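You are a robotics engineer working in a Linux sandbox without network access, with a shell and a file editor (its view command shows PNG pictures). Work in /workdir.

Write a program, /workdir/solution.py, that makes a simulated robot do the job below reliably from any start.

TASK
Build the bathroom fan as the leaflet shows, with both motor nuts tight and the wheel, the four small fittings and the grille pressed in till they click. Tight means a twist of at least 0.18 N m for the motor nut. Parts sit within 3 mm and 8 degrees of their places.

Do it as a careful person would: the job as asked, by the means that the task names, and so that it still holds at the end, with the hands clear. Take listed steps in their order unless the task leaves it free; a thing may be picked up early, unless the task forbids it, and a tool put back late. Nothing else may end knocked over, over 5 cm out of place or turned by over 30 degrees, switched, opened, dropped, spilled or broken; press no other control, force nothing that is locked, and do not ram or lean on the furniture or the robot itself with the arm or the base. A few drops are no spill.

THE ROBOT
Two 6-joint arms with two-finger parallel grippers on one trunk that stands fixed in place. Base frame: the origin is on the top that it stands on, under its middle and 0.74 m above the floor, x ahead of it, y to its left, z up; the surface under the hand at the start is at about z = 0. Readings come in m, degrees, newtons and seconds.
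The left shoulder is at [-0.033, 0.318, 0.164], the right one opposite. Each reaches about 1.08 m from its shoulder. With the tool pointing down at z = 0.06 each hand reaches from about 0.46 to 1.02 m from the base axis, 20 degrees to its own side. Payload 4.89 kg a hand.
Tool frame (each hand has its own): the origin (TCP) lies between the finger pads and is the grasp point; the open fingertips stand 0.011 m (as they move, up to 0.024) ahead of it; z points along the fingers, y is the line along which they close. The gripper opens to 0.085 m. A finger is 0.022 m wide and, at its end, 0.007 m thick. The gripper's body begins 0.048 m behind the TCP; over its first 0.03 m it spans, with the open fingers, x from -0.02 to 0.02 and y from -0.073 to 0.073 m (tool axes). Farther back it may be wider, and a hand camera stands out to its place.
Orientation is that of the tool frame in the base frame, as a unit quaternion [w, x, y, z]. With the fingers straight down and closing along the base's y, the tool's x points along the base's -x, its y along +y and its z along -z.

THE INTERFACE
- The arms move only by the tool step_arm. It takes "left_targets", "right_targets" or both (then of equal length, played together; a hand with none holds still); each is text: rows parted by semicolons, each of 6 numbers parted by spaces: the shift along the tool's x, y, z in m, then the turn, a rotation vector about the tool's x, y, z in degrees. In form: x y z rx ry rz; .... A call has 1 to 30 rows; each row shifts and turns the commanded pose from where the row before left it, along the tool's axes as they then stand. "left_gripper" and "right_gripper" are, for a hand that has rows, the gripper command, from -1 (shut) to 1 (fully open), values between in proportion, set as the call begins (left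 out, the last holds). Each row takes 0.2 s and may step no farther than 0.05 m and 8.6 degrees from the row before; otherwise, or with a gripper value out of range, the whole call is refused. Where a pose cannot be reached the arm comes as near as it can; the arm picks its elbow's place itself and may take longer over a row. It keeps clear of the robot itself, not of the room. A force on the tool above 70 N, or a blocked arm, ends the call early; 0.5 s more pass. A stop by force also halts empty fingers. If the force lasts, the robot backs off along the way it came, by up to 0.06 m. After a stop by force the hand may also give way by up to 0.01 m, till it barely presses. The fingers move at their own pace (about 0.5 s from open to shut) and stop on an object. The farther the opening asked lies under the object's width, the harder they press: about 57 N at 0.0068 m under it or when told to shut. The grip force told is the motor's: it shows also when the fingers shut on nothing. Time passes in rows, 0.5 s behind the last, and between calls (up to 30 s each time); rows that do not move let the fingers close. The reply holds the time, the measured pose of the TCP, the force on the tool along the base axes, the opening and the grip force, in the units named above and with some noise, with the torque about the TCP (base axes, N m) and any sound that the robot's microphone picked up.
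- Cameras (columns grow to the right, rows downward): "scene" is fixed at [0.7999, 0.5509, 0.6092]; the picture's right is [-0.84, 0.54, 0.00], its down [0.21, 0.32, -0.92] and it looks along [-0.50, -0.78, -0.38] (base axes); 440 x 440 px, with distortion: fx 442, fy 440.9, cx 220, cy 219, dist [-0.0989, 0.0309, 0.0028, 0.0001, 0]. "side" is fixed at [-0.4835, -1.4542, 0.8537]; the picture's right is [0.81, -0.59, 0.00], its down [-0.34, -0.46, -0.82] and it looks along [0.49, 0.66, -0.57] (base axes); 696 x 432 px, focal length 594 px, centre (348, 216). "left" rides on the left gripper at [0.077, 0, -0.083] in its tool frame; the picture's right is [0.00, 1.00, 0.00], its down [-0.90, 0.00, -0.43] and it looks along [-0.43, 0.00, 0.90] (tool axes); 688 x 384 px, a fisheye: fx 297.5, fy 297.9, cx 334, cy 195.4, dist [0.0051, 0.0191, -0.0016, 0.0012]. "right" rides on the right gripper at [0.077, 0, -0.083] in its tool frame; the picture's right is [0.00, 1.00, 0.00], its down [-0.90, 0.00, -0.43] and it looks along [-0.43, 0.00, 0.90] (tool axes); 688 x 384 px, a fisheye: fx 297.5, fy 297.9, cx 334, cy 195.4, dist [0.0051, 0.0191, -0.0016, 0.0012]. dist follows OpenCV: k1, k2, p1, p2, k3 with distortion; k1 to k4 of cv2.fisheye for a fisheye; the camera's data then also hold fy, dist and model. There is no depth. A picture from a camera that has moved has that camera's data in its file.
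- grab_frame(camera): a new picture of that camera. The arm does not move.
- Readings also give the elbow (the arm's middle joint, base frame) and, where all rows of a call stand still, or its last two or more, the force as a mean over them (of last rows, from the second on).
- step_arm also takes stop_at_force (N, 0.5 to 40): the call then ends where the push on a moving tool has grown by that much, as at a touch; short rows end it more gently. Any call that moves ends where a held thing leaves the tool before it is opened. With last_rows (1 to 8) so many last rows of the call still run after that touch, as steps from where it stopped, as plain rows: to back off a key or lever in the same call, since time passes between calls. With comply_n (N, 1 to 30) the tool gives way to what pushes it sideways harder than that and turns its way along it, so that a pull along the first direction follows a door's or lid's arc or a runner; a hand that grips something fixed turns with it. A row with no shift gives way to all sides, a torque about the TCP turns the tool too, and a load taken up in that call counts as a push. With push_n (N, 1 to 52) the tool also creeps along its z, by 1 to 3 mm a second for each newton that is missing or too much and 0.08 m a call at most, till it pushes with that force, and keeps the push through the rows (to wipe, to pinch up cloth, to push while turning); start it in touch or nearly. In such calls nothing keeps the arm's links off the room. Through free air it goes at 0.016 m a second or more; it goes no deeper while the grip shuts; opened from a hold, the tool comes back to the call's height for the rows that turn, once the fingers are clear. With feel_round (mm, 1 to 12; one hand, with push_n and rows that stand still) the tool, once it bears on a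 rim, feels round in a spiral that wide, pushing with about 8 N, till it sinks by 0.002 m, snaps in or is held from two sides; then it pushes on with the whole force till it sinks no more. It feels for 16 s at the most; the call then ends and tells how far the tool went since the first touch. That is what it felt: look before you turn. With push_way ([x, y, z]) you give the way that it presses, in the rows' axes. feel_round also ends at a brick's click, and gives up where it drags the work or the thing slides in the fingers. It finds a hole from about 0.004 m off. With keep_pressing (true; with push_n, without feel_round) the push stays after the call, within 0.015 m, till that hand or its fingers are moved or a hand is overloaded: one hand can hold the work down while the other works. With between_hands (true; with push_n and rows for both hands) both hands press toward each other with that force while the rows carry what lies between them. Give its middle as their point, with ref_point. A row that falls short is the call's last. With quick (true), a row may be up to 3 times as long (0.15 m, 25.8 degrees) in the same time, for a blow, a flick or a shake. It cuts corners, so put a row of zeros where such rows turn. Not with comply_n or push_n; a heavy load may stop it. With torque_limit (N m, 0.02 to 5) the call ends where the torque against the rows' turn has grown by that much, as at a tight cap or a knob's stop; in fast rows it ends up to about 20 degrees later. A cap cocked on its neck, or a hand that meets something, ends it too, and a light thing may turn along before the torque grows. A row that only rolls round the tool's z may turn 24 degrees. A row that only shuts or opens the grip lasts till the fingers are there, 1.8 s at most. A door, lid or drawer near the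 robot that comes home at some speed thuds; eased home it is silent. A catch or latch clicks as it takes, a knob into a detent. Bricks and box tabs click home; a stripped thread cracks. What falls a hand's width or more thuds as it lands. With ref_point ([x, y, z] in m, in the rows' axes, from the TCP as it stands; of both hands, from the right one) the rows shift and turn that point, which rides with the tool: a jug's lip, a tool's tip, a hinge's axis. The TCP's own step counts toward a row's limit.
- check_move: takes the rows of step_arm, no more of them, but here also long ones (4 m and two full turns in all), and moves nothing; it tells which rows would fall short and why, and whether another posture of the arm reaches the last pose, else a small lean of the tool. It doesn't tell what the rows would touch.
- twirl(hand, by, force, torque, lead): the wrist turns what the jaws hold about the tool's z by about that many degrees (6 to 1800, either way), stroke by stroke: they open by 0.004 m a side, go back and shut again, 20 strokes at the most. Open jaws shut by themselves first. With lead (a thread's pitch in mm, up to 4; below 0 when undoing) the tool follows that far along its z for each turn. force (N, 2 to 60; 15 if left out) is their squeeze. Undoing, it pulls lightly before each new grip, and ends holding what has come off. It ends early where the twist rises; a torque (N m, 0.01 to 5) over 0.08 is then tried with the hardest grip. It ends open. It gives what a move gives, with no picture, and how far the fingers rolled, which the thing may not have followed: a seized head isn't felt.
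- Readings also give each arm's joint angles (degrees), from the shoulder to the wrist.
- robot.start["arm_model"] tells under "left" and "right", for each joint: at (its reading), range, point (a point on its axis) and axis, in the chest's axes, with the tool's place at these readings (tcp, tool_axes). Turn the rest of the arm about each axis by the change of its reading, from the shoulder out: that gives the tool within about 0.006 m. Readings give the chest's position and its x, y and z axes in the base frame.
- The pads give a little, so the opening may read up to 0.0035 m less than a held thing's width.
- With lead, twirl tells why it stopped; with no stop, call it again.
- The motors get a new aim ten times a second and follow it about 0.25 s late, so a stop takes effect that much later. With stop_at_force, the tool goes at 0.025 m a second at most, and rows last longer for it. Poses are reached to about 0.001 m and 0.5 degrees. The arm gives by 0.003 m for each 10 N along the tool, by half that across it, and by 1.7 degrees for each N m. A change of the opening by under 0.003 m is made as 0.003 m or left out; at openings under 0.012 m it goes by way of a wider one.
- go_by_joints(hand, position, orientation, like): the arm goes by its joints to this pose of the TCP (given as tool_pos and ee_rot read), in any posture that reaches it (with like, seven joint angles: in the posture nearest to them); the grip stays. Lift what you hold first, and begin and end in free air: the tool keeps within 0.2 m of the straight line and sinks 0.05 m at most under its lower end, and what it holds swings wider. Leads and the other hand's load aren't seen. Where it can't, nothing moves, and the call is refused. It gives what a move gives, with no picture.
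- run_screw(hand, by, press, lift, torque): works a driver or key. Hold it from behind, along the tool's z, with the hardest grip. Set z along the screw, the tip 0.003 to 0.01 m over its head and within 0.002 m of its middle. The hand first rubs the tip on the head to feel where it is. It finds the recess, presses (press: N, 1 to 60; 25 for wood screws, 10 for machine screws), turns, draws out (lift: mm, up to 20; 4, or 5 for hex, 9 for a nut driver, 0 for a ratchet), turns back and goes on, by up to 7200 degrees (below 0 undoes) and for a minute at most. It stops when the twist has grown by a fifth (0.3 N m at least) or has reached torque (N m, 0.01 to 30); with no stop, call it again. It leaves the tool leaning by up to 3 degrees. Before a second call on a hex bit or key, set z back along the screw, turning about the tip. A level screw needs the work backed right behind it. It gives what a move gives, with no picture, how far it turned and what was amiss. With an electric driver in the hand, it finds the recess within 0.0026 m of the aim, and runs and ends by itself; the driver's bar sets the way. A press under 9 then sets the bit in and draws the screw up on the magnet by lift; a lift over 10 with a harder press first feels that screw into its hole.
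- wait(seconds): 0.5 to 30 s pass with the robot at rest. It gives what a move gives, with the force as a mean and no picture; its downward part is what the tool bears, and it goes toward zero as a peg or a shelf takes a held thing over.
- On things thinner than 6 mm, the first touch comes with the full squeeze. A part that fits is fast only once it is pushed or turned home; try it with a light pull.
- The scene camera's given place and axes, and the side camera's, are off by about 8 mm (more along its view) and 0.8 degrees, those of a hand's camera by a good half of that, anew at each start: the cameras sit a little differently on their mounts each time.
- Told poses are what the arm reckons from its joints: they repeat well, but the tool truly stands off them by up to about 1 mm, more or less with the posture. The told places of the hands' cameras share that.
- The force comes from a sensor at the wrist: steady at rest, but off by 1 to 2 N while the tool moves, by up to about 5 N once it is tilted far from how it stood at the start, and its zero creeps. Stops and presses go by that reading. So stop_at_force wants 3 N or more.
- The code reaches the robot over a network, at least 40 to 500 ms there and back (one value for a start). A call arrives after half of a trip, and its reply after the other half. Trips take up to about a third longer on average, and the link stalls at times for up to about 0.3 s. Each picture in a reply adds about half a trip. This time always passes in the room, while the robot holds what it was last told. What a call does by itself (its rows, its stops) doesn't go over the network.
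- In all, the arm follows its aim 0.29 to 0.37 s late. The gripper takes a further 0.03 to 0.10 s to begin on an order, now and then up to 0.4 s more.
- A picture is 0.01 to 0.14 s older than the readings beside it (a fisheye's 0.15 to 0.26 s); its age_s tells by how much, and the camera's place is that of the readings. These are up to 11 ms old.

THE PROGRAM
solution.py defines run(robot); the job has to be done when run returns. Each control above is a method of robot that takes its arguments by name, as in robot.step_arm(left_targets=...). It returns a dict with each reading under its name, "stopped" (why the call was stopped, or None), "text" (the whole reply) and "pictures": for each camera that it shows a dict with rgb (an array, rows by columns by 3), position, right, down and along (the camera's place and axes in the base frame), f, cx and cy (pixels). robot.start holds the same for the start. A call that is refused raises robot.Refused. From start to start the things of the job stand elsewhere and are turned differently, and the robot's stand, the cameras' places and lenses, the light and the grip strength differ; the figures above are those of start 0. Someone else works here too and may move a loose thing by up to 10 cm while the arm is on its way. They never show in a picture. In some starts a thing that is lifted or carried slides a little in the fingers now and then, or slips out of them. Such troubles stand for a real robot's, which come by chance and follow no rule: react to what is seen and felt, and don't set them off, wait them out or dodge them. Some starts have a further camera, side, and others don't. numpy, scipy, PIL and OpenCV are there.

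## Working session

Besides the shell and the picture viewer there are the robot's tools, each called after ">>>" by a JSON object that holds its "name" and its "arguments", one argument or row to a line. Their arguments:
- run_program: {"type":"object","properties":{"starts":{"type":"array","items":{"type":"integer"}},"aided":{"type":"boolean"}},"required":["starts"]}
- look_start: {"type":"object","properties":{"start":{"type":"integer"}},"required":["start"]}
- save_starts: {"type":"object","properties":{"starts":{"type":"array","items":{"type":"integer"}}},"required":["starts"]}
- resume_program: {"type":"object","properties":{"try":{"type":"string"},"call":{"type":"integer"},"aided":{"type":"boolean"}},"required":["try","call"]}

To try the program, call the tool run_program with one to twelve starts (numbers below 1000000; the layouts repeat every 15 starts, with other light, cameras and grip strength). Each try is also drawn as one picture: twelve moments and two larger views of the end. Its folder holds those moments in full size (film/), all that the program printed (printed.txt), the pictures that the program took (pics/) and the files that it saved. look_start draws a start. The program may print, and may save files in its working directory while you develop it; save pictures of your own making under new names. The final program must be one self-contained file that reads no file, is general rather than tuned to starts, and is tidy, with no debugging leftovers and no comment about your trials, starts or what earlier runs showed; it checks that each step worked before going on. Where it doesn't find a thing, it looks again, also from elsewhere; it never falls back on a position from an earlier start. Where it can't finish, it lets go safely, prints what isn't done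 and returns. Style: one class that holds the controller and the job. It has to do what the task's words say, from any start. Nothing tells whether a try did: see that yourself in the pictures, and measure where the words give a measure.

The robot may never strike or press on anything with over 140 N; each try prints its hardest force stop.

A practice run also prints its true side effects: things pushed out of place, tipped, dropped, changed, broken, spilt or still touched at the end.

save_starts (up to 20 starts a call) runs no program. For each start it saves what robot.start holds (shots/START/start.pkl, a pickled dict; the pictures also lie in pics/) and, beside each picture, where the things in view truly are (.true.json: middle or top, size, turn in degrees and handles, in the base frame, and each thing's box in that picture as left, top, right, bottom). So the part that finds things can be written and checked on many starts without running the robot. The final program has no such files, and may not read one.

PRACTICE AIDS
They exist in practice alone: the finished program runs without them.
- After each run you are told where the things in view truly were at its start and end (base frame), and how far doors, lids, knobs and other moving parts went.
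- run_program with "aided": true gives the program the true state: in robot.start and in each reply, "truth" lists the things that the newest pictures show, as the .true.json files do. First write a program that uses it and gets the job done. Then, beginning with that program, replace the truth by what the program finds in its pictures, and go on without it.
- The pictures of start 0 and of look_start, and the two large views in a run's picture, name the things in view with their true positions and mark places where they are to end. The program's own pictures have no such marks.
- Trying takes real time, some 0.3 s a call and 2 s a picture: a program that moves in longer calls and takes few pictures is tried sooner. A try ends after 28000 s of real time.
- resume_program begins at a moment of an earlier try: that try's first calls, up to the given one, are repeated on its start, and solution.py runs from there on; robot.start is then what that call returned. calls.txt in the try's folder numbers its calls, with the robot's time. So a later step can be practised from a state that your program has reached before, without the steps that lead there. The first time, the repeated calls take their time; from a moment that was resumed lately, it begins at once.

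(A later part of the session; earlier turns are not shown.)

```bash
cd /workdir && cat src/c_motion.py src/e_plan.py
```

```text
class FanBuilder:
    """The controller of the arm, the vision and the job."""

    def __init__(self, robot):
        self.robot = robot
        self.reading = dict(robot.start)
        self.arm = self.read_arm()
        self.aim = self.tool()
        self.way = UP
        self.eye = inv(self.aim) @ camera_pose(robot.start['pictures']['right'])
        self.mounting = np.eye(4)
        self.tint = None
        self.models = {name: MODELS[kind_of(name)] for name in ('foot', 'housing', *BOARDS, *STEPS)}
        self.where = {'foot': shift(*self.arm.foot)}
        self.homes = {}
        self.fitted = []
        self.held = None
        self.shunned = []
        self.heard = ''

    # ---- the arm

    def tool(self, hand='right'):
        w, x, y, z = self.reading[hand + '_ee_rot']
        pose = shift(*self.reading[hand + '_tool_pos'])
        pose[:3, :3] = Rotation.from_quat([x, y, z, w]).as_matrix()
        return pose

    def gap(self):
        return self.reading['right_finger_gap']

    def wrist(self):
        return self.reading['right_joint angles'][-1]

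    def read_arm(self):
        model = self.reading['arm_model']['right']
        joints = [i for i, axis in enumerate(model['axis']) if norm(axis) > 0.5]
        chest = np.array(self.reading['chest position'])
        home = shift(*(chest + model['tcp']))
        home[:3, :3] = np.transpose(model['tool_axes'])
        arm = Record(joints=joints, home=home, **{key: np.array(model[key], float)[joints]
                                                  for key in ('at', 'range', 'point', 'axis')})
        arm.point += chest
        arm.foot = arm.point[0, :2]
        return arm

    def polar(self, point):
        """Bearing and distance of a point from the arm's foot."""
        offset = np.asarray(point)[:2] - self.arm.foot
        return bearing(offset), norm(offset)

    def forward(self, angles):
        """The tool's pose, and each joint's point and axis, at these joint angles."""
        pose, points, axes = np.eye(4), [], []
        for point, axis, change in zip(self.arm.point, self.arm.axis, angles - self.arm.at):
            points.append(carry(pose, point))
            axes.append(pose[:3, :3] @ axis)
            link = turn(*(axis * change))
            link[:3, 3] = point - link[:3, :3] @ point
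            pose = pose @ link
        return pose @ self.arm.home, np.array(points), np.array(axes)

    def posture(self, goal):
        """Joint angles for a tool pose with the elbow up, or None where it is out of the joints' reach."""
        heading, distance = self.polar(carry(goal, [0, 0, -WRIST_LENGTH]))
        heading -= np.degrees(np.arcsin(min(1, WRIST_OFFSET / distance)))
        angles = np.array([heading, 0, 110, 110, 90, wrap(heading - yaw_of(goal))])
        for _ in range(25):
            pose, points, axes = self.forward(angles)
            miss = np.r_[goal[:3, 3] - pose[:3, 3], np.radians(turn_of(goal @ inv(pose)))]
            if norm(miss) < 1e-3:
                angles[5] = wrap(angles[5])
                inside = (angles > self.arm.range[:, 0] + 2) & (angles < self.arm.range[:, 1] - 2)
                return angles if inside.all() and 12 < angles[4] < 168 else None
            rates = np.vstack([np.cross(axes, pose[:3, 3] - points).T, axes.T])
            step = np.degrees(np.linalg.solve(rates.T @ rates + 1e-5 * np.eye(6), rates.T @ miss))
            angles = angles + step * min(1, 25 / np.abs(step).max())
        return None

    def path(self, start, goals, stride=1):
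        """Poses through the goals, a row apart. Long legs bend round the arm's foot, and the wrist
        turns the way that its range allows."""
        angles, poses = np.array(self.reading['right_joint angles'])[self.arm.joints], []
        for goal in goals:
            yaw, swing = yaw_of(start), wrap(yaw_of(goal) - yaw_of(start))
            ahead = self.posture(goal)
            if ahead is not None:
                rough = ahead[0] - angles[0] - ahead[5] + angles[5]
                swing, angles = rough + wrap(swing - rough), ahead
            lean = turn(z=-yaw) @ shift(*-start[:3, 3]) @ start
            bend = turn_of(inv(lean) @ turn(z=-yaw_of(goal)) @ goal)
            (first, near), (last, far) = self.polar(start[:3, 3]), self.polar(goal[:3, 3])
            arc = np.radians(abs(last - first)) * max(near, far)
            length = norm([arc, far - near, goal[2, 3] - start[2, 3]])
            count = int(max(length / 0.048, norm([swing, norm(bend)]) / 8.2) / stride) + 1
            for s in np.arange(1, count + 1) / count:
                point = (1 - s) * start[:3, 3] + s * goal[:3, 3]
                if arc > 0.1:
                    point[:2] = self.arm.foot + (near + s * (far - near)) * heading_to(first + s * (last - first))[:2]
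                poses.append(shift(*point) @ turn(z=yaw + s * swing) @ lean @ turn(*(s * bend)))
            start = goal
        return poses

    def call(self, control, **arguments):
        reply = getattr(self.robot, control)(**arguments)
        self.reading.update(reply)
        self.heard += reply.get('heard') or ''
        return reply

    def go(self, *goals, opening=None, **options):
        """Moves the right hand through the goals and returns why it stopped early, or None."""
        if opening is not None:
            options['right_gripper'] = float(np.clip(2 * opening / WIDEST - 1, -1, 1))
        poses = self.path(self.aim, goals or [self.aim])
        for first in range(0, len(poses), 30):
            batch = poses[first:first + 30]
            reply = self.call('step_arm', right_targets=rows(self.aim, batch), **options)
            self.aim, reached = batch[-1].copy(), self.tool()
            miss = inv(self.aim) @ reached
            if 'now the measured one' in reply['text'] or norm(turn_of(miss)) > 1.5:
                self.aim = reached
            elif reply['stopped'] or norm(miss[:3, 3]) > 0.002:
                self.aim[:3, 3] = reached[:3, 3]
            if self.held and (self.reading['right_grasp_force'] < 2 or 'left the tool' in (reply['stopped'] or '')):
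                self.held = None
                raise RuntimeError('it has left the fingers')
            if reply['stopped']:
                return reply['stopped']
        return None

    def move(self, *goals, **options):
        """A move through free air. The little by which a long way may miss its goal is made up."""
        stopped = self.go(*goals, **options)
        if not stopped and 0.006 < apart(self.tool(), goals[-1])[0] < 0.025:
            self.aim = self.tool()
            stopped = self.go(goals[-1])
        if stopped or apart(self.tool(), goals[-1])[0] > 0.008:
            self.shunned.append(goals[-1])
            raise RuntimeError(f'the hand did not get through: {stopped or "it fell short"}')

    def push(self, force, rows_long=4, **options):
        """Presses straight down from where the hand is and returns what that tells."""
        told = self.go(*[self.aim] * rows_long, push_n=force, push_way=(-self.aim[2, :3]).round(4).tolist(), **options)
        self.aim[:3, 3] = self.tool()[:3, 3] - (0, 0, GIVE * self.reading['right_ft_force'][2])
        return told or ''

    def roll(self, angle, **options):
        """Rolls the hand about its own axis and returns why it stopped early, or None."""
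        count = int(abs(angle) / 23.5) + 1
        reply = self.call('step_arm', right_targets='; '.join([f'0 0 0 0 0 {angle / count:.3f}'] * count), **options)
        self.aim = self.tool() if reply['stopped'] else self.aim @ turn(z=angle)
        return reply['stopped']

    def settle(self, goal, within=0.0007):
        """Goes to a goal close by and takes out what is left between it and the measured pose."""
        for _ in range(3):
            miss, lag = inv(goal) @ self.tool(), inv(self.aim) @ self.tool()
            if norm(miss[:2, 3]) < within and abs(miss[2, 3]) < within + 0.0005 and norm(turn_of(miss)) < 0.6:
                return
            gain = 0.5 if norm(lag[:3, 3]) < 0.0015 else 0.8
            self.aim = self.aim @ shift(*(gain * lag[:3, 3])) @ turn(*(0.6 * turn_of(lag)))
            self.go(goal)

    def bulk(self, tool, load=None):
        """Points on the hand and on its load."""
        points, load = hand_points(0.03)[::5], load or self.held
        if load:
            points = np.vstack([points, carry(inv(load.grip), self.models[load.name].corners)])
        return carry(tool, points)

    def way_up(self, tool, way=UP, load=None):
        """The pose, along this way from the tool's, from which the hand passes over everything on the bench."""
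        lack = SAFE_HEIGHT - self.bulk(tool, load)[:, 2].min()
        return shift(*way * max(0, lack) / way[2]) @ tool

    def drawn_in(self, tool, load):
        """The pose moved back till the hand passes in front of the leaflet."""
        return shift(x=min(0, off_leaflet(self.bulk(tool, load))[0].min() - 0.055)) @ tool

    def swung_out(self, tool):
        """The pose moved away from the arm's foot till the hand can turn freely."""
        heading, distance = self.polar(tool[:3, 3])
        wrist = distance - WRIST_LENGTH * tool[:3, 2] @ heading_to(heading)
        return shift(*heading_to(heading) * max(0, 0.22 - distance, 0.28 - wrist)) @ tool

    def route(self, goal, way=UP, load=None):
        """Poses that lead up, across the bench and down along the way to the goal."""
        first, last, poses = self.way_up(self.aim, self.way), self.way_up(goal, way, load), [self.aim]
        across = [self.drawn_in(self.way_up(self.swung_out(pose), load=load), load)
                  for pose in [first, *self.path(first, [last], 2.9)]]
        for pose in [first, *across, last]:
            if not np.allclose(pose, poses[-1], atol=0.002) and not np.allclose(pose, goal, atol=0.002):
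                poses.append(pose)
        return poses[1:] + [goal]

    def in_reach(self, goal, way=UP, load=None):
        """Whether the arm can travel to the goal without meeting the robot itself."""
        goals = self.route(goal, way, load)[:29] + [shift(*way * 0.015) @ self.way_up(goal, way, load)]
        return 'fall short' not in self.robot.check_move(right_targets=rows(self.aim, goals))['text']

    def rise(self):
        """Lifts the hand to the travelling height, the way it came down or else straight up."""
        for way in (self.way, UP):
            above = self.way_up(self.aim, way)
            if apart(self.aim, above)[0] > 0.003:
                self.go(above)
        self.way = UP
        if apart(self.aim, self.way_up(self.aim))[0] > 0.015:
            raise RuntimeError('the hand does not come up')

    def travel(self, goal, way=UP, **options):
        """Goes straight to a goal right above or below, and to any other by way of the travelling height."""
        distance, angle = apart(shift(z=goal[2, 3] - self.aim[2, 3]) @ self.aim, goal)
        if distance < 0.008 and angle < 12:
            self.move(goal, **options)
        else:
            self.rise()
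            self.move(*self.route(goal, way), **options)
        self.way = way

    def park_left_hand(self):
        start = self.tool('left')
        corners = [start[:3, 3], [PARKING[0], start[1, 3], PARKING[2]], PARKING]
        poses = [shift(*(point - start[:3, 3])) @ start for a, b in zip(corners, corners[1:])
                 for point in np.linspace(a, b, int(norm(np.subtract(a, b)) / 0.045) + 2)[1:]]
        self.call('step_arm', left_targets=rows(start, poses))

    # ---- planning

    def gaps(self, points, within, *without):
        """The least distances from the points to the table, to the bench's surroundings and to each near part."""
        _, y, z = points.T
        gaps = [z.min(), np.minimum(np.maximum(*off_leaflet(points)), np.maximum(0.03 - y, z - 0.16)).min()]
        for model, pose in self.scene(*without):
            local = carry(inv(pose), points[z < carry(pose, model.corners)[:, 2].max() + within])
            local = local[(abs(local - model.centre) < model.size / 2 + within).all(axis=1)]
            if len(local):
                gaps += list(distances(model, local).min(axis=1))
        return np.array(gaps)

    def crowding(self, tool, opening, *without, way=UP):
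        """What it costs that the hand comes near things on its way down to this pose."""
        cost, points = 0.0, carry(tool, hand_points(opening))
        for back in (0, 0.012, 0.03, 0.06):
            gaps = 1000 * self.gaps(points + way * back, 0.005, *without)
            if gaps.min() < 0.7:
                return np.inf
            cost = max(cost, (np.maximum(5 - gaps, 0) ** 2).sum() / 4 + 12 * max(0, 2.2 - gaps[1:].min()))
        return cost

    def strain(self, tool, opening):
        """What the arm's posture costs at this pose. Forearm and hand must keep off the shoulder and the trunk."""
        angles = self.posture(tool)
        if angles is None or self.posture(self.swung_out(tool)) is None:
            return np.inf
        joints = self.forward(angles)[1]
        shoulder, hand = joints[1] - joints[0], carry(tool, hand_points(opening)[::20]) - joints[0]
        hand -= np.outer(np.clip(hand @ shoulder / (shoulder @ shoulder), 0, 1), shoulder)
        room = min(norm(np.maximum(joints[3] - joints[0], (-1, -1, 0))) - 0.153, norm(hand, axis=1).min() - 0.08)
        if room < 0 or self.gaps(joints[3:], 0.07).min() < 0.062:
            return np.inf
        return (angles[5] / 70) ** 2 + 300 * max(0, 0.02 - room, 0.13 - norm(joints[3:, :2], axis=1).min())

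    def failures(self, tool):
        """How often something has gone wrong at about this pose, in the step at hand."""
        return sum(distance < 0.06 and angle < 25 for distance, angle in (apart(tool, other) for other in self.shunned))

    def effort(self, tool):
        """What it costs to lean the hand like this, to turn it there and to repeat what has gone wrong."""
        leaning = (180 - tilt_of(tool)) ** 2 / 300 + 30 * abs(tool[2, 1])
        return leaning + apart(self.aim, tool)[1] / 60 + 8 * self.failures(tool)

    def grips(self, name, purpose):
        """Yields the ways to hold a thing as it lies: the tool's pose on it, how far that is off its middle, its
        width there and how it is to stand next. The purpose is to take it to its 'seat', to 'stand' it more
        upright, or to lay it 'aside' as it is."""
        model, job, pose = self.models[name], STEPS[name], self.where[name]
        sides = [(shift(*job.handle) @ turn(z=yaw), job.bite, width)
                 for yaw, width in zip(range(0, 360, 90 if model.period else 15), itertools.cycle(job.widths)) if width]
        if purpose != 'seat':
            sides += [(shift(*np.divide(handle, 1000)) @ CLOSING[axis] @ turn(z=spin), bite / 1000, width / 1000)
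                      for handle, axis, bite, width in SPARE_GRIPS.get(name, ()) for spin in (0, 180)]
        if purpose == 'aside' and name not in BIG_PARTS:
            sides += [(shift(*model.centre) @ turn(x=angle), job.bite, model.size[2]) for angle in (-90, 90)]
        leans = range(-180, 180, 5) if purpose != 'seat' else [0] if kind_of(name) == 'nut' else range(-20, 25, 5)
        offsets = [0] if purpose == 'seat' or name in BIG_PARTS else [0, -0.0075, 0.0075]
        flat = turn(*turn_of(at_rest(model, pose, 0)))
        for (side, bite, width), lean, offset in itertools.product(sides, leans, offsets):
            grip = side @ turn(y=180 + lean) @ shift(x=offset, z=bite - fingertip(width))
            halfway = turn(y=-90 * np.sign(lean)) @ turn(z=-bearing(side[:3, 0]))
            stand = flat if purpose == 'aside' else halfway if tilt_of(pose) > 112 else turn()
            if workable(pose @ grip) and workable(stand @ grip):
                for rest in (stand, pose):
                    lack = bottom(model, rest) + 0.002 - pad_corners(rest @ grip, width)[0, 2]
                    grip = shift(*(max(lack, 0) * rest[2, :3])) @ grip
                yield grip, abs(offset), width, stand

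    def holds(self, name, purpose):
        """The grips with their costs, each also taken a little higher up and with the fingers less widely open."""
        model, pose, direct, holds = self.models[name], self.where[name], purpose == 'seat', []
        body = model if name in BIG_PARTS else solid(model.parts[:1], model.colour)
        widest = carry(pose, body.corners if model.period else body.corners * UP)
        lifts = np.arange(0, 0.01 if direct or name in BIG_PARTS else 0.02, 0.003)
        for grip, offset, width, stand in self.grips(name, purpose):
            slant = 180 - tilt_of(stand @ grip)
            cost = self.effort(pose @ grip) + 800 * offset + slant ** 2 / (10 if direct else 300)
            for lift, room in itertools.product(lifts, (min(0.012, WIDEST - width), 0.006)):
                tool = raised(pose @ grip, lift)
                spare = fingertip(width) - carry(inv(tool), widest)[:, 2].min() - 0.003
                if spare > 0:
                    holds.append((cost + 1500 * lift + 4000 * max(0, 0.0025 - spare) + 300 * (0.012 - room), Record(
                        name=name, tool=tool, grip=inv(pose) @ tool, width=width, opening=width + room, spare=spare,
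                        way=-tool[:3, 2] if self.polar(tool[:3, 3])[1] < 0.2 else UP,
                        origin=pose, stand=stand, direct=direct, tried=False, firm=kind_of(name) != 'mount')))
        return holds

    def seat_poses(self, name):
        return [(0, self.seat(name) @ turn(z=spin)) for spin in range(0, 360, self.models[name].period or 15)]

    def spare_spots(self, name, near):
        """Bare, level places with their costs, where a thing could be set down and taken up again."""
        grid, sky, need = bench_grid(0.004, 0), np.array([0.3, -0.6, 100]), self.models[name].radius + 0.008
        rays = unit(grid - sky).reshape(-1, 3)
        heights = sky[2] + rays[:, 2] * render(self.scene(name), sky, rays).depth
        grid[..., 2] = np.maximum(heights, 0).reshape(grid.shape[:2])
        level = (grid[..., 2] < 0.007) & (cv2.morphologyEx(grid[..., 2], cv2.MORPH_GRADIENT, np.ones((3, 3))) < 0.002)
        room = 0.004 * cv2.distanceTransform(np.pad(level, 1).astype(np.uint8), cv2.DIST_L2, 5)[1:-1, 1:-1]
        past_housing = norm((grid + near)[..., :2] / 2 - self.where['housing'][:2, 3], axis=2) < 0.17
        distance = norm(grid - near, axis=2)
        handy = (abs(norm(grid[..., :2] - self.arm.foot, axis=2) - 0.45) < 0.17) & (abs(grid[..., 0] - 0.275) < 0.195)
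        cost = 12 * distance + 100 * np.maximum(need + 0.04 - room, 0) + 5 * past_housing
        cost[(room < need) | (distance < 0.04) | (norm(grid, axis=2) < 0.22) | ~handy] = np.inf
        spots = []
        while len(spots) < 7 and cost.min() < np.inf:
            best = np.unravel_index(cost.argmin(), cost.shape)
            spots.append((cost[best], grid[best]))
            cost[norm(grid - grid[best], axis=2) < 0.06] = np.inf
        return spots

    def retaking(self, name, pose):
        """What it costs to take a thing from this pose: at a slant unless it is upright, and from its top end
        if it lies on its side."""
        job, tilt = STEPS[name], tilt_of(pose)
        tool = hanging(carry(pose, job.handle), bearing(pose[:3, 2 * (45 < tilt < 135)]), 48 * (tilt > 45))
        tool = tool @ shift(z=job.bite - fingertip(job.widths[0]))
        lack = bottom(self.models[name], pose) + 0.004 - pad_corners(tool, job.widths[0])[0, 2]
        return min(self.hardship(raised(tool, max(lack, 0)), job.widths[0] + 0.012, name), 60)

    def spare_poses(self, hold, spots):
        """Poses on the spots, with their costs, that leave the fingertips clear of them. At the worst, a thing
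        in the hand goes back to where it first stood, or to where it has just lain."""
        model, options = self.models[hold.name], []
        if self.held is hold and hold.name in self.homes and tilt_of(hold.stand) < 3:
            options.append((200, self.homes[hold.name]))
        if self.held is hold:
            options += [(300 + 20000 * lift, raised(hold.origin, lift)) for lift in (0, 0.003, 0.006)]
        stand = hold.stand @ shift(*-model.centre)
        height = -min(bottom(model, stand), pad_corners(stand @ hold.grip, hold.width)[0, 2] - 0.002)
        for cost, point in spots:
            poses = [shift(*point + height * UP) @ turn(z=yaw) @ stand for yaw in range(0, 360, 30)]
            costs = [cost + self.retaking(hold.name, pose) for pose in poses]
            options += zip(costs if 45 < tilt_of(hold.stand) < 135 else itertools.repeat(min(costs)), poses)
        return options

    def hardship(self, tool, opening, *without, way=UP):
        cost = self.crowding(tool, opening, *without, way=way)
        return cost + (cost < np.inf and self.strain(tool, opening))

    def best_reach(self, options, opening, name, load=None):
        """The best of some (cost, tool pose) options at a part that the hand can come down to, or None."""
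        options = [(cost + self.effort(tool) / 2, tool) for cost, tool in options]
        tools = itertools.islice(cheapest_first(options, lambda tool: self.hardship(tool, opening, name)), 12)
        return next((tool for tool in tools if self.in_reach(tool, load=load)), None)

    def placing(self, hold, poses):
        """The best of some (cost, pose) options to which a held part can be brought, or None."""
        tool = self.best_reach([(cost, pose @ hold.grip) for cost, pose in poses], hold.width + 0.008, hold.name, hold)
        return None if tool is None else tool @ inv(hold.grip)

    def pressing(self, name):
        """A tool pose with both fingertips on top of a part that is fully home."""
        job, seat, options = STEPS[name], self.seat(name), []
        top = carry(seat, (*job.handle[:2], job.top))
        for yaw, lean in itertools.product(yaw_of(self.aim) + np.arange(0, 360, 15), range(0, 25, 5)):
            corners = pad_corners(hanging((0, 0, 0), yaw, lean), job.spread)
            tool = hanging(top - (corners[0] if lean else corners.mean(axis=0)), yaw, lean)
            breadth = 1 / (abs(tool[:3, 1] @ seat[:3, :3]) / self.models[name].size).max()
            options.append((lean + 3000 * max(0, job.spread + 0.012 - breadth), tool))
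        tool = self.best_reach(options, job.spread, name)
        if tool is None:
            raise RuntimeError('there is no room to press it')
        return tool

    def plan(self, name):
        """A hold on a thing from which it can go to its seat, or failing that to a better place to take it from.
        Either end of a mount may be its top."""
        if kind_of(name) == 'mount' and tilt_of(self.where[name]) > 45:
            ends = self.where[name], turned_over(self.models[name], self.where[name])
            self.where[name] = min(ends, key=lambda pose: self.retaking(name, pose) + tilt_of(pose) / 3 + pose[0, 2])
        upright = bool(tilt_of(self.where[name]) < 3)
        if upright:
            self.homes.setdefault(name, self.where[name])
        for purpose in ['seat'] * (upright or name in BIG_PARTS) + ['stand'] + ['aside'] * (not upright):
            spots, refused = purpose == 'seat' or self.spare_spots(name, self.centre(name)), []
            holds = self.holds(name, purpose)
            for hold in cheapest_first(holds, lambda one: self.hardship(one.tool, one.opening, way=one.way)):
                if len(refused) > 30:
                    break
                if all(apart(hold.tool, other)[1] > 3 for other in refused):
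                    poses = self.seat_poses(name) if hold.direct else self.spare_poses(hold, spots)
                    if self.in_reach(hold.tool, hold.way, hold) and self.placing(hold, poses) is not None:
                        hold.hover = shift(*(HOVER * hold.way)) @ hold.tool
                        return hold
                    refused.append(hold.tool)
        raise RuntimeError('there is no room to take it')
```

```bash
cd /workdir && cat src/f_job.py
```

```text
    # ---- the job

    def approach(self, name):
        """Brings the open hand over a part, as seen afresh from there, and returns the hold to take."""
        views, hold = [], self.plan(name)
        for _ in range(5):
            self.travel(hold.hover, hold.way, opening=hold.opening)
            views.append(self.snapshot())
            place, expected = self.centre(name), self.where[name]
            merit = self.find(name, views, [place], least=0.5)
            self.trace(name, merit, self.where.get(name))
            tipped = max(expected, self.where.get(name, expected), key=tilt_of)
            if len(views) == 1 and (merit < 0.75 or tilt_of(tipped) > 20):
                yaw = bearing(tipped[:3, 2]) + 20 if 45 < tilt_of(tipped) < 135 else yaw_of(self.aim) + 70
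                views.append(self.look_at(place, yaw, 0.2))
                merit = self.find(name, views, [place], least=0.5)
                self.trace(name, merit, self.where.get(name))
            if name not in self.where and self.find(name, views) <= 0.6:
                raise RuntimeError('it is no longer there')
            hold = self.plan(name)
            distance, angle = apart(self.aim, hold.hover)
            if distance < 0.008 and angle < 12:
                return hold
        raise RuntimeError('it does not keep still')

    def come_down(self, hold):
        """Lowers the open fingers round a part. Where they touch something just short of it, it is held higher up."""
        self.move(hold.hover, opening=hold.opening)
        self.settle(hold.hover, 0.001)
        if self.go(hold.tool, stop_at_force=6) and apart(self.tool(), hold.tool)[0] > 0.002:
            short = apart(self.tool(), hold.tool)[0] + 0.0015
            if short > min(hold.spare, 0.0075):
                raise RuntimeError('the fingers met something on their way down')
            hold.tool = shift(*short * hold.way) @ hold.tool
            hold.grip = inv(hold.origin) @ hold.tool
            self.go(hold.tool)
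        self.settle(hold.tool, 0.001)

    def take(self, name):
        """Grips a part and lifts it."""
        hold = self.approach(name)
        self.shunned.append(hold.tool)
        self.come_down(hold)
        self.go(opening=hold.width - (0.008 if hold.firm else 0.0037))
        view = self.snapshot()
        del self.where[name]
        gripped = abs(self.gap() - hold.width) < 0.004 and self.reading['right_grasp_force'] > 3
        if gripped and not self.other_way_up(view, hold):
            self.held = hold
            self.check_load(view, (3, 0.5))
            if not self.go(shift(*0.008 * hold.way) @ self.aim, stop_at_force=12):
                self.shunned.pop()
                self.rise()
                return
        self.held = None
        self.go(opening=hold.opening)
        raise RuntimeError('it does not sit in the fingers as it should')

    def let_go(self):
        hold, self.held = self.held, None
        self.where[hold.name] = self.tool() @ inv(hold.grip)
        self.go(self.tool(), opening=hold.width + 0.008)

    def set_down(self):
        """Stands the held part on a bare patch."""
        hold = self.held
        pose = self.placing(hold, self.spare_poses(hold, self.spare_spots(hold.name, self.aim[:3, 3] * (1, 1, 0))))
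        if pose is None:
            raise RuntimeError('there is no room to set it down')
        tool = pose @ hold.grip
        self.travel(raised(tool, 0.025))
        self.go(raised(tool, -0.006), stop_at_force=3.5)
        if self.aim[2, 3] > tool[2, 3] + 0.01:
            self.shunned.append(tool)
            raise RuntimeError('something is in the way of setting it down')
        self.let_go()
        self.where[hold.name] = respun(self.models[hold.name], pose)
        self.rise()

    def insert(self, name):
        """Carries the held part to its seat, lowers it in and lets go. The collar is first set against the wall."""
        job, hold = STEPS[name], self.held
        pose = self.placing(hold, self.seat_poses(name))
        if pose is None:
            hold.direct = False
            raise RuntimeError('this grip does not suit its seat')
        seat = inv(self.where['housing']) @ pose

        def tool_at(height, outward=0.005 * (name == 'collar')):
            return self.where['housing'] @ shift(x=outward) @ raised(seat, height) @ hold.grip

        def left():
            return (self.tool() @ inv(hold.grip))[2, 3] - job.seat[2, 3]

        self.travel(self.way_up(tool_at(0)))
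        for lower in (False, True):
            if lower and self.go(tool_at(job.travel + 0.007), stop_at_force=7):
                raise RuntimeError('it met something above its seat')
            view = self.snapshot()
            self.check_load(view, (0.8, 2.5))
            if not hold.direct:
                raise RuntimeError('it sits askew in the fingers')
            if name != 'grille' and not self.follow_housing([view]):
                raise RuntimeError('the housing has moved')
        self.settle(tool_at(job.travel + 0.006))
        self.heard = ''
        goal = tool_at(-0.003)
        if name == 'collar':
            self.go(tool_at(job.travel + 0.006, -0.0025), stop_at_force=3)
            self.go(shift(*0.001 * self.where['housing'][:3, 0]) @ self.aim)
            goal = raised(self.aim, goal[2, 3] - self.aim[2, 3])
        self.go(goal, stop_at_force=5)
        if left() > 0.003:
            self.push(9)
        sank = left() < job.lodged or 'sank' in self.push(20 if hold.firm else 9, 3, feel_round=4)
        self.trace('left', left(), None)
        if left() > job.lodged + 0.002 * sank:
            raise RuntimeError('it does not find its way in')
        self.let_go()

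    def twist_home(self):
        """Turns the gripped nut by small steps and tells whether the twist has risen to what is needed."""
        rest, twists = self.reading['right_ft_torque'][2], [0.0]
        self.go(opening=0)
        while len(twists) < 25 and self.wrist() < 165 and (len(twists) < 12 or twists[-1] > 0.08):
            self.roll(3 if twists[-1] > 0.1 else 7)
            twists.append(self.reading['right_ft_torque'][2] - rest)
            if twists[-1] > TIGHT + 0.04 or min(twists[-3:]) > TIGHT:
                return True
        return False

    def tighten(self, name):
        """Runs a nut down its stud, stroke by stroke, till it is tight."""
        job, model, nut, stopped = STEPS[name], self.models[name], self.where[name], None
        width = job.widths[0]

        def round_nut(yaw):
            height = model.centre[2] + fingertip(width) + max(0, nut[2, 3] - job.seat[2, 3] - 0.0005)
            return hanging(self.seat(name)[:3, 3] + height * UP, yaw)

        tool = round_nut(yaw_of(self.aim))
        if apart(self.aim, tool)[0] > 0.01:
            tool = round_nut(self.polar(nut[:3, 3])[0])
            self.travel(raised(tool, 0.02), opening=width + 0.008)
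        if self.go(tool, stop_at_force=6):
            raise RuntimeError('the fingers do not get round it')
        for _ in range(16):
            if not stopped or self.wrist() > 40:
                self.roll(-160 - self.wrist())
            self.settle(round_nut(yaw_of(self.aim)), 0.001)
            before = self.wrist()
            tight = stopped and self.twist_home()
            if not tight:
                self.go(opening=width - 0.003)
                if self.reading['right_grasp_force'] < 3:
                    raise RuntimeError('it is not on its stud')
                stopped = self.roll(160 - self.wrist(), torque_limit=0.09)
            nut = raised(nut, (before - self.wrist()) / 360000)
            self.go(opening=width + 0.005)
            if tight:
                self.where[name] = self.seat(name)
                return
        raise RuntimeError('it does not come tight')

    def press(self, name):
        """Sets the fingertips on a part and presses it home."""
        job, tool = STEPS[name], self.pressing(name)
        above = raised(tool, max(0, self.where[name][2, 3] - job.seat[2, 3]) + 0.008)
        if apart(self.aim, above)[1] < 25 and apart(self.aim, above)[0] < 0.05:
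            self.move(raised(self.aim, above[2, 3] - self.aim[2, 3] + 0.003), above)
            self.go(opening=job.spread)
        else:
            self.travel(above, opening=job.spread)
        self.settle(above, 0.001)
        if not self.go(raised(tool, -0.005), stop_at_force=5):
            raise RuntimeError('it is not on its seat')
        self.trace('touch', self.tool()[2, 3] - tool[2, 3], None)
        if self.tool()[2, 3] - tool[2, 3] > job.lodged + 0.001:
            raise RuntimeError('it stands on the rim of its seat')
        for force in (20, 30, 38, 45, 52) if job.clicks else (15,):
            if force < 30 or 'snap' not in self.heard:
                self.push(force, 5)
        height = self.tool()[2, 3] - tool[2, 3]
        self.trace('pressed', height, None)
        self.rise()
        if abs(height) > 0.0025 or (job.clicks and 'snap' not in self.heard):
            raise RuntimeError('it has not gone home')

    def join(self, name):
        """From now on the part belongs to the housing's model."""
        housing = self.models['housing']
        parts = [moved(part, STEPS[name].seat[:3, 3]) for part in self.models[name].parts]
        self.models['housing'] = solid(housing.parts + parts, housing.colour, housing.period)
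        del self.where[name]
        self.fitted.append(name)

    def put_in(self, name):
        """Carries a step through from wherever it stands. A part that lies badly is first set down anew."""
        for _ in range(5):
            if not self.held and not self.entered(name):
                if name == 'grille':
                    self.find_housing()
                self.take(name)
            if not self.held or self.held.direct:
                break
            self.set_down()
        else:
            raise RuntimeError('no grip on it suits its seat')
        if self.held:
            self.insert(name)
        if kind_of(name) == 'nut':
            self.tighten(name)
        self.press(name)
        self.join(name)

    def back_off(self):
        """Rises from the work, leaving behind what will not come along."""
        if self.go(self.way_up(self.aim, self.way), stop_at_force=15) and self.held:
            self.let_go()
        self.rise()

    def recover(self, name, mishaps):
        """Backs off after a mishap and looks how things stand. One grip gets two goes at the seat."""
        last = self.centre(name) if name in self.where else self.tool()[:3, 3]
        self.back_off()
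        if self.held and (self.held.tried or not self.held.direct or name == 'grille'):
            self.set_down()
        elif self.held:
            self.held.tried = True
            self.find_housing()
        elif mishaps % 3:
            self.look_for(name, last)
        else:
            self.where.pop(name, None)
            self.survey()
            self.look_for(name, self.centre(name) if name in self.where else last)

    def install(self, name):
        """Does one step of the leaflet, trying again after a mishap, and tells whether it is done."""
        self.shunned, self.heard = [], ''
        for mishaps in range(10):
            try:
                if mishaps or name not in self.where:
                    self.recover(name, mishaps)
                self.put_in(name)
                return True
            except (RuntimeError, ValueError, self.robot.Refused) as trouble:
                print(f'{name}: {trouble}')
                self.trace(name + ' TROUBLE ' + str(trouble), 0, None)
        return False

    def clear_hand(self):
        """Puts down whatever is still held and lifts the open hand well off the work."""
        with contextlib.suppress(RuntimeError, self.robot.Refused):
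            self.back_off()
            if self.held:
                self.set_down()
        with contextlib.suppress(RuntimeError, self.robot.Refused):
            if self.held:
                self.go(raised(self.aim, -self.aim[2, 3]), stop_at_force=4)
                self.let_go()
        self.go(raised(self.way_up(self.aim, self.way), 0.06))
        self.go(opening=WIDEST)

    def build(self):
        """Does the steps in order, as far as they go, and says how it ended."""
        try:
            self.park_left_hand()
            self.survey()
            for name in STEPS:
                if not self.install(name):
                    break
        except Exception as trouble:
            print(f'Giving up: {trouble}')
        self.clear_hand()
        undone = [name for name in STEPS if name not in self.fitted]
        print('Not done: ' + ', '.join(undone) if undone else 'The fan is built.')
```

```bash
cd /workdir && cat src/d_vision.py
```

```text
    # ---- seeing

    def snapshot(self):
        """A picture from the right hand, with the colour cast taken out and the fingers and their load marked."""
        time.sleep(0.3)
        picture = self.call('grab_frame', camera='right')['pictures']['right']
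        told = camera_pose(picture)
        view = Record(image=picture['rgb'].astype(np.float32), told=told, tool=told @ inv(self.eye), gap=self.gap(),
                      centre=np.array([picture['cx'], picture['cy']]), focal=np.array([picture['f'], picture['fy']]),
                      lens=np.r_[picture['dist'][::-1], 1], load=None)
        if self.held:
            view.load = carry(inv(self.held.grip), outline_of(self.models[self.held.name], 0.003))
        self.mount_camera(view)
        if self.tint is None:
            pixels = project(view, bench_grid(0.004, 0))
            table = sample(view.image, pixels)[sample(view.clear, pixels) > 0.99]
            table = table[(table[:, 0] > 1.3 * table[:, 2]) & (table[:, 1] > 10)]
            self.tint = np.float32(WOOD / np.median(table / table[:, 1:2], axis=0) / np.median(table[:, 1]))
        view.image *= self.tint
        view.shades = shade(cv2.GaussianBlur(view.image, (0, 0), 0.7))
        return view

    def mount_camera(self, view):
        view.pose = view.told @ self.mounting
        lit = cv2.blur(view.image.max(axis=2), (5, 5)) > 6
        labels = cv2.connectedComponents(1 - lit.astype(np.uint8))[1]
        corners = labels[[0, 0, -1, -1], [0, -1, 0, -1]]
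        clear = np.uint8(~np.isin(labels, corners[corners > 0]))
        clear = cv2.erode(clear, np.ones((13, 13)), borderValue=0)
        for piece in hand_pieces(round(view.gap, 3))[:11] + [view.load] * (view.load is not None):
            hull = cv2.convexHull(project(view, carry(view.tool, piece)).round().astype(np.int32))
            cv2.fillConvexPoly(clear, hull, 0)
            cv2.polylines(clear, [hull], True, 0, 7)
        view.clear = clear.astype(np.float32)

    def remount(self, mounting, views):
        self.mounting = mounting
        for view in views:
            self.mount_camera(view)

    def scene(self, *without):
        return [(self.models[name], pose) for name, pose in self.where.items() if name not in without]

    def fit(self, name, pose, views, slack, spans=(6, 4, 2.5, 2), axes=np.eye(3), calibrate=False):
        """Moves a model onto the edges in the views. Slack holds how far it is likely to be off: shifts
        along the axes in mm and turns about them in degrees. Returns the pose, the count of the model's
        edge points in view and the share of them that the pictures bear out."""
        model, others = self.models[name], self.scene(name)
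        units = np.tile(np.repeat([0.001, np.pi / 180], 3), 2)
        scale, total = units * np.r_[slack, CAMERA_SLACK if calibrate else np.zeros(6)], np.zeros(12)
        for span in spans:
            middle, terms = carry(pose, model.centre), []
            for view in views:
                edges = expected_edges(view, model, pose, others)
                if len(edges.points) < 8:
                    continue
                nudged = project(view, edges.points + 1e-5 * np.eye(3)[:, None])
                pull = ((nudged - edges.pixels) * edges.normals).sum(axis=2).T / 1e-5
                camera = view.pose[:3, :3]
                rates = np.hstack([pull @ axes, np.cross(edges.points - middle, pull) @ axes, -pull @ camera,
                                   -np.cross(edges.points - view.pose[:3, 3], pull) @ camera]) * scale
                terms.append((rates, *match_edges(view, edges, span), edges.leeway))
            if not terms:
                return Record(pose=pose, count=0, share=0.0)
            (rates, offsets, weights, leeway), step = map(np.concatenate, zip(*terms)), np.zeros(12)
            for _ in range(8):
                trust = rates.T * weights / (1 + ((offsets - rates @ step) / (0.25 * span)) ** 2)
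                step = np.linalg.solve(trust @ rates + 4 * np.eye(12), trust @ offsets - 4 * total)
            total += step
            share = np.mean((abs(offsets - rates @ step) < leeway) * np.minimum(3 * weights, 1))
            step *= scale
            pose = shift(*(middle + axes @ step[:3])) @ turn(*np.degrees(axes @ step[3:6])) @ shift(*-middle) @ pose
            if calibrate:
                self.remount(self.mounting @ shift(*step[6:9]) @ turn(*np.degrees(step[9:])), views)
        return Record(pose=pose, count=len(offsets), share=share)

    def centre(self, name):
        return carry(self.where[name], self.models[name].centre)

    def floor_under(self, name, point):
        """The height of what a thing at this point rests on."""
        if kind_of(name) in ('housing', 'board'):
            return 0.0
        below = render(self.scene(name), np.add(point, (0, 0, 0.004)), np.array([[0, 0, -1.0]]))
        return max(0.0, point[2] + 0.004 - below.depth[0])

    def open_table(self, points):
        """Whether the table under these points is free of the leaflet, the arm's foot and the trunk."""
        off_robot = np.minimum(norm(points[..., :2] - self.arm.foot, axis=-1), norm(points[..., :2], axis=-1))
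        return (off_robot > 0.085) & (np.maximum(*off_leaflet(points * (1, 1, 0))) > 0)

    def views_of(self, name, point, views):
        """The few views that show most of a thing at this point, the best first."""
        model = self.models[name]
        points = point + np.vstack([model.corners - model.centre, (model.corners - model.centre) / 2])

        def worth(view):
            shown = sample(view.clear, project(view, points)[None]).mean()
            return shown ** 2 / norm(points.mean(axis=0) - view.pose[:3, 3]) ** 2
        ranked = sorted(views, key=worth, reverse=True)
        return [view for view in ranked[:3] if worth(view) >= 0.25 * worth(ranked[0])]

    def seeds(self, name, views, area=BENCH):
        """Places where the views show the thing's colour and nothing known accounts for it, best first."""
        model, scene = self.models[name], self.scene(name)
        grid = bench_grid(np.sqrt(model.size[0] * model.size[1]) / 9, model.centre[2], area)
        origins = np.array([view.pose[:3, 3] for view in views])
        rays = unit(grid - origins[:, None, None])
        pixels = [project(view, grid) for view in views]
        worth = np.array([sample(view.clear, seen) > 0.99 for view, seen in zip(views, pixels)]) * (-rays[..., 2] - 0.5)
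        steep, gains = (worth > 0) & (worth >= np.sort(worth, axis=0)[-2:].min(axis=0)), np.zeros(worth.shape)
        for number, view in enumerate(views):
            shades = sample(view.shades, pixels[number])
            like = likeness(shades, shade(np.multiply(model.colour, 0.85)))
            some = steep[number] & (like > 0.15)
            known = render(scene, origins[number], rays[number][some])
            explained = likeness(shades[some], shade(known.colour * known.light[:, None])) * (known.owner >= 0)
            gains[number][some] = like[some] * (1 - explained)
        best, gain = (worth + gains).argmax(axis=0), gains.sum(axis=0) / np.maximum(steep.sum(axis=0), 1)
        strength = cv2.GaussianBlur(gain, (0, 0), 2.8) - 0.8 * cv2.GaussianBlur(gain, (0, 0), 7)
        peaks = (strength == cv2.dilate(strength, np.ones((7, 7)))) & (strength > 0.04) & self.open_table(grid)
        points = []
        for peak in sorted(map(tuple, np.argwhere(peaks[1:-1, 1:-1]) + 1), key=lambda peak: -strength[peak]):
            origin, ray = origins[best[peak]], rays[best[peak]][peak]
            floor = max(0, origin[2] + ray[2] * render(scene, origin, ray[None]).depth[0]) if model.radius < 0.03 else 0
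            points.append(origin + ray * (floor + model.centre[2] - origin[2]) / ray[2])
        return points

    def sweep(self, name, point, views):
        """Tries the model at rest round a point, every way up and every way round. Returns the poses
        whose edges suit the views best, with at least one for each way up."""
        model, tried = self.models[name], []
        step, floor = 0.001 + model.radius / 28, self.floor_under(name, point)
        moves = np.array(list(itertools.product(np.arange(-8, 9) * step, np.arange(-8, 9) * step, [0])))
        flows = [grain(view.image, max(1, 0.5 * step * view.focal[0] / norm(point - view.pose[:3, 3])))
                 for view in views]
        for number, rest in enumerate(model.rests):
            period = max(model.period, 1) if abs(rest[2, 2]) > 0.9 else 360
            for yaw in range(0, period, 15 if model.radius < 0.07 else 6):
                pose = at_rest(model, shift(*point) @ turn(z=yaw) @ rest @ shift(*-model.centre), floor)
                merit, count = np.zeros(len(moves)), 20
                for view, flow in zip(views, flows):
                    edges = expected_edges(view, model, pose, [])
                    if len(edges.points):
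                        every = len(edges.points) // 150 + 1
                        across, down = edges.normals[::every].T
                        seen = sample(flow, project(view, edges.points[::every] + moves[:, None]))
                        merit += every * (seen[..., 0] @ (across ** 2 - down ** 2) + seen[..., 1] @ (2 * across * down))
                        count += len(edges.points)
                tried.append((merit.max() / count, number, shift(*moves[merit.argmax()]) @ pose))
        chosen, rests = [], set()
        for _, number, pose in sorted(tried, key=lambda item: -item[0]):
            if number not in rests or len(chosen) < 5 and all(apart(pose, other)[1] > 35 for other in chosen):
                chosen.append(pose)
                rests.add(number)
        return chosen

    def colour_match(self, name, pose, views):
        """How well the views have the model's colours where it would show, and in how many spots its
        broad markings show in their own colour rather than in its main one."""
        model, matches, markings = self.models[name], [[0]], 0.0
        for view in views:
            outline = project(view, carry(pose, model.corners))
            pixels = np.dstack(np.meshgrid(*np.linspace(outline.min(axis=0), outline.max(axis=0), 36).T))
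            seen = render([(model, pose)] + self.scene(name), view.pose[:3, 3], sight(view, pixels).reshape(-1, 3))
            shown = (seen.owner == 0) & (sample(view.clear, pixels).ravel() > 0.99)
            marked = np.uint8(shown & (seen.colour != model.colour).any(axis=1)).reshape(36, 36)
            shades = sample(view.shades, pixels).reshape(-1, 3)
            own, main = (np.maximum(likeness(shades, shade(lit)), likeness(shades, shade(lit * SHADOW)))
                         for lit in (seen.colour * seen.light[:, None], np.outer(seen.light, model.colour)))
            matches.append(own[shown])
            markings += (own - main) @ cv2.erode(marked, np.ones((3, 3))).ravel()
        return np.hstack(matches).mean(), markings

    def rate(self, name, found, views):
        """Adds to a fit its merit, for its edges and colours, and the weight of the evidence behind that."""
        colours, markings = (0.65, 0) if name in BOARDS else self.colour_match(name, found.pose, views)
        found.merit = found.share * min(1, colours / 0.45) + 0.2 * (colours - 0.65) - max(0, 70 - found.count) / 300
        found.weight = found.count * (found.merit - 0.5) - 12 * (tilt_of(found.pose) > 160)
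        found.weight += markings * (name in STEPS and name not in BIG_PARTS)
        return found

    def fit_leaning(self, name, pose, views):
        """Fits a thing at any tilt, and tells by how many surfaces it would then be borne."""
        model, outline = self.models[name], outline_of(self.models[name])
        for slack, spans in (((5, 5, 5, 25, 25, 25), (6, 5, 4, 3, 2.5)), ((3, 3, 0.5, 8, 8, 8), (4, 3, 2.5, 2))):
            settled = raised(pose, -self.gaps(carry(pose, outline), 0.02, name).min())
            found = self.fit(name, settled, views, slack, spans)
            pose = found.pose
        found.pose, found.share = respun(model, found.pose), found.share - 0.08
        return found, (self.gaps(carry(found.pose, outline), 0.02, name) < 0.004).sum()

    def appraise(self, name, pose, views):
        """Fits a thing that lies loose: flat if that suits the views, and else leaning on something."""
        model = self.models[name]
        spans = (8, 6, 4, 2.5, 2) if model.radius > 0.05 else (5, 3.5, 2.5, 2)
        flat = at_rest(model, pose, self.floor_under(name, carry(pose, model.centre)))
        found = self.fit(name, flat, views, (5, 5, 0, 0, 0, 8), spans)
        if 0.3 * (apart(flat, pose)[1] < 7) < found.share < 0.8 and len(views) > 1 and name in STEPS:
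            leaning, supports = self.fit_leaning(name, pose, views)
            distance, angle = apart(at_rest(model, leaning.pose, bottom(model, flat)), leaning.pose)
            if leaning.share > found.share and supports > 1 and (angle > 7 or distance > 0.004):
                found = leaning
        middle = carry(found.pose, model.centre)
        found.share *= self.open_table(middle)
        for other, place in self.where.items():
            rival = other != name and (name in BOARDS) == (other in BOARDS)
            if rival and distances(self.models[other], carry(inv(place), [middle])).min() < 0.3 * min(model.size):
                found.share = 0.0
        for twin in self.fitted:
            if self.models[twin] is model and norm(self.seat(twin)[:2, 3] - middle[:2]) < 0.012:
                found.share = 0.0
        return self.rate(name, found, views)

    def best_fit(self, name, point, views, tilted=False):
        """The best fit of a loose thing round a point. If asked, the likeliest poses are also tried at a tilt."""
        model, near = self.models[name], self.views_of(name, point, views)
        guesses = self.sweep(name, point, near[:2])
        if tilted and len(near) > 1 and name in STEPS:
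            guesses += [shift(*point) @ turn(*35 * heading_to(way)) @ shift(*-point) @ guess
                        for way in range(0, 360, 60) for guess in guesses[:2 if name in BIG_PARTS else None]]
        fits = [self.appraise(name, guess, near) for guess in guesses]
        if len(model.rests) > 2:
            fits.append(self.appraise(name, turned_over(model, weightiest(fits).pose), near))
        return weightiest(fits)

    def find(self, name, views, points=None, least=0.6):
        """Looks for a thing in the views, at the given points or wherever its colour shows. Returns the merit
        of the best fit, and notes its place if that is above the least."""
        self.where.pop(name, None)
        best, merit = Record(merit=0.0), attrgetter('merit')
        for point in (self.seeds(name, views) if points is None else points)[:6]:
            if best.merit < 0.75:
                best = max(best, self.best_fit(name, point, views), key=merit)
        if 0.35 < best.merit < (0.75 if name in STEPS else 1):
            middle = carry(best.pose, self.models[name].centre)
            best = max(best, self.best_fit(name, middle, views, tilted=True), key=merit)
        if best.merit > least:
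            self.where[name] = best.pose
        return best.merit

    def viewpoint(self, point, yaw, lean, distance):
        """A tool pose, high enough to travel, from which the camera looks at a point."""
        tool = hanging(point, yaw, lean) @ shift(0.34 * distance - 0.077, 0, 0.083 - 0.94 * distance)
        return self.way_up(tool)

    def look_at(self, point, yaw, distance, leans=SLANTING):
        """Takes a picture of a point, as nearly toward yaw and at the first of the leans as the arm allows."""
        options = [(abs(aside) + 40 * rank, self.viewpoint(point, yaw + aside, lean, distance))
                   for aside in range(-180, 180, 30) for rank, lean in enumerate(leans)]
        for tool in cheapest_first(options, lambda one: self.strain(one, WIDEST) + 100 * self.failures(one)):
            if self.in_reach(tool):
                self.travel(tool, opening=None if self.held else WIDEST)
                return self.snapshot()
        raise RuntimeError('no view of that place is within reach')

    def look_round(self, aside=0):
        return [self.look_at((x, y, 0), yaw + aside, 0.31, (15, 35, 50)) for x, y, yaw in SURVEY]

    def look_closer(self, point):
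        return [self.look_at(point * (1, 1, 0), self.polar(point)[0] + aside, 0.24) for aside in (30, -50)]

    def follow_up(self, name, points):
        """Takes a closer look at each of these places till a thing is found at one, and tells whether it was."""
        for point in points:
            with contextlib.suppress(RuntimeError):
                views = self.look_closer(point)
                near = [seed for seed in self.seeds(name, views, TABLE) if norm(seed - point) < 0.06]
                if self.find(name, views, near[:2] + [point]) > 0.6:
                    return True
        return False

    def look_into_housing(self):
        middle = self.centre('housing')
        return [self.look_at(middle, self.polar(middle)[0] + aside, distance, (lean, 35, 50))
                for aside, distance, lean in ((70, 0.21, 15), (-20, 0.25, 0), (-100, 0.2, 20), (-170, 0.22, 5))]

    def fit_with_camera(self, guesses, views, spans):
        """Fits the housing and the camera's mounting from each guess, keeps the best and tells if it will do."""
        before, fits = self.mounting, []
        for guess in guesses:
            self.remount(before, views)
            fits.append(self.fit('housing', guess, views, (10, 10, 0, 0, 0, 5), spans, calibrate=True))
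            fits[-1].mounting = self.mounting
        best = max(fits, key=attrgetter('share'))
        self.trace('housing', best.share, best.pose)
        self.trace('second', sorted(f.share for f in fits)[-2], None)
        self.where['housing'] = best.pose
        self.remount(best.mounting, views)
        return best.share > 0.55

    def calibrate(self, views):
        """Finds the housing and, with it, how the camera truly sits on the hand. Returns the close views taken."""
        for point in self.seeds('housing', views)[:3]:
            near = self.views_of('housing', point, views)
            if self.fit_with_camera(self.sweep('housing', point, near[:2]), near[:1], (10, 7, 4, 3, 2)):
                close, pose = self.look_into_housing(), self.where['housing']
                if self.fit_with_camera([pose, pose @ turn(z=180)], views + close, (14, 10, 7, 5, 4, 3, 2, 2)):
                    return close
            del self.where['housing']
            self.remount(np.eye(4), views)
        return []

    def take_stock(self, views):
        """Finds the boards, by what lies on them, and then the parts that are still loose, the larger first."""
        loose = {*BOARDS, *STEPS} - set(self.fitted)
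        for name in sorted(loose, key=lambda name: (-self.models[name].radius, name)):
            known = self.where.get(name)
            points = [] if known is None else [self.centre(name)]
            if name in BOARDS:
                points += self.seeds('grille', views)[:3]
            points += self.seeds('motor' if name in BOARDS else name, views)
            if self.find(name, views, points) <= 0.6 and known is not None:
                self.where[name] = known
        for name in STEPS:
            if name in loose and name not in self.where:
                self.follow_up(name, self.seeds(name, views)[:2])

    def survey(self):
        """Finds all things, looking again from other sides while any is missing."""
        for aside in (0, 50, -50):
            views = self.look_round(aside)
            views += self.find_housing() if 'housing' in self.where else self.calibrate(views)
            if 'housing' in self.where:
                self.take_stock(views)
            if all(name in self.where or name in self.fitted for name in self.models):
                return
        if 'housing' not in self.where:
            raise RuntimeError('the housing is not to be seen')

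    def follow_housing(self, views):
        """Fits the housing where it was, and tells whether it still is there or close by."""
        for slack, spans in ((3, (6, 4, 2.5, 2)), (10, (24, 16, 10, 6, 4, 2.5, 2))):
            found = self.fit('housing', self.where['housing'], views, (slack, slack, 0, 0, 0, slack), spans)
            self.trace('housing', found.share, found.pose)
            if found.share > 0.5:
                self.where['housing'] = found.pose
                return True
        return False

    def find_housing(self):
        """Looks for the housing afresh, and returns the views taken of it."""
        views, old = self.look_into_housing(), self.where['housing']
        if self.follow_housing(views) or 'grille' in self.where and self.centre('grille')[2] > 0.07:
            return views
        if self.find('housing', views + self.look_round()) < 0.6:
            self.where['housing'] = old
        views = self.look_into_housing()
        self.follow_housing(views)
        return views

    def check_load(self, view, slack):
        """Measures how the held thing sits in the fingers. Slack is how far it may have slid along the pads,
        level and downward, in mm."""
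        name, view = self.held.name, Record(**{**vars(view), 'load': None})
        self.mount_camera(view)
        pose, axes = view.tool @ inv(self.held.grip), turn(z=yaw_of(view.tool))[:3, :3]
        found = self.fit(name, pose, [view], (slack[0], 0.6, slack[1], 0.5, 0.5, 0.5), (12, 8, 5, 3, 2), axes)
        self.trace('load', found.share, found.pose)
        if found.share < 0.7:
            turned = self.fit(name, pose, [view], (4, 0.7, 4, 0.5, 15, 0.5), (16, 12, 8, 5, 3, 2), axes)
            self.trace('load', turned.share, turned.pose)
            if turned.share > found.share + 0.15:
                found = turned
        if found.share < 0.35:
            self.held.direct = False
        else:
            self.held.grip = inv(found.pose) @ view.tool

    def other_way_up(self, view, hold):
        """Whether a thing in the fingers that is bound for its seat shows more as it would if it were turned over."""
        model, pose, axes = self.models[hold.name], view.tool @ inv(hold.grip), turn(z=yaw_of(view.tool))[:3, :3]
        if len(model.rests) < 3 or pose[2, 2] < 0.9 or not hold.direct:
            return False
        fits = (self.fit(hold.name, guess, [view], (3, 0.6, 0.5, 0.5, 0.5, 0.5), (12, 8, 5, 3, 2), axes)
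                for guess in (pose, at_rest(model, turned_over(model, pose), bottom(model, pose))))
        kept, flipped = (self.rate(hold.name, found, [view]) for found in fits)
        return flipped.share > 0.6 and flipped.weight > kept.weight + 5

    def seat(self, name):
        return self.where['housing'] @ STEPS[name].seat

    def entered(self, name):
        """Whether a part, where it was last seen, has gone in at its seat."""
        offset = inv(self.seat(name)) @ self.where[name]
        return norm(offset[:2, 3]) < 0.004 and offset[2, 3] < STEPS[name].lodged and tilt_of(offset) < 20

    def look_for(self, name, last):
        """Searches for a part that is not where it was: round its last place, in the housing, then everywhere."""
        views = []
        self.where.pop(name, None)
        for look in (lambda: self.look_closer(last), self.find_housing, self.look_round):
            views += look()
            points = self.seeds(name, views, TABLE)
            merit = self.find(name, views, points, least=0.7)
            seat = raised(self.seat(name), STEPS[name].lodged / 3)
            near = self.views_of(name, carry(seat, self.models[name].centre), views)
            seated = self.rate(name, self.fit(name, seat, near, (1.5, 1.5, 4, 0, 0, 2), (8, 6, 4, 3, 2)), near)
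            self.trace(name + ' sought', merit, self.where.get(name))
            self.trace(name + ' seated', seated.merit, seated.pose)
            if seated.merit > max(merit, 0.65):
                self.where[name] = seated.pose
            if name in self.where:
                return
        if not self.follow_up(name, points[:4]) and self.find(name, views, points) <= 0.6:
            raise RuntimeError('it is not to be seen')
```

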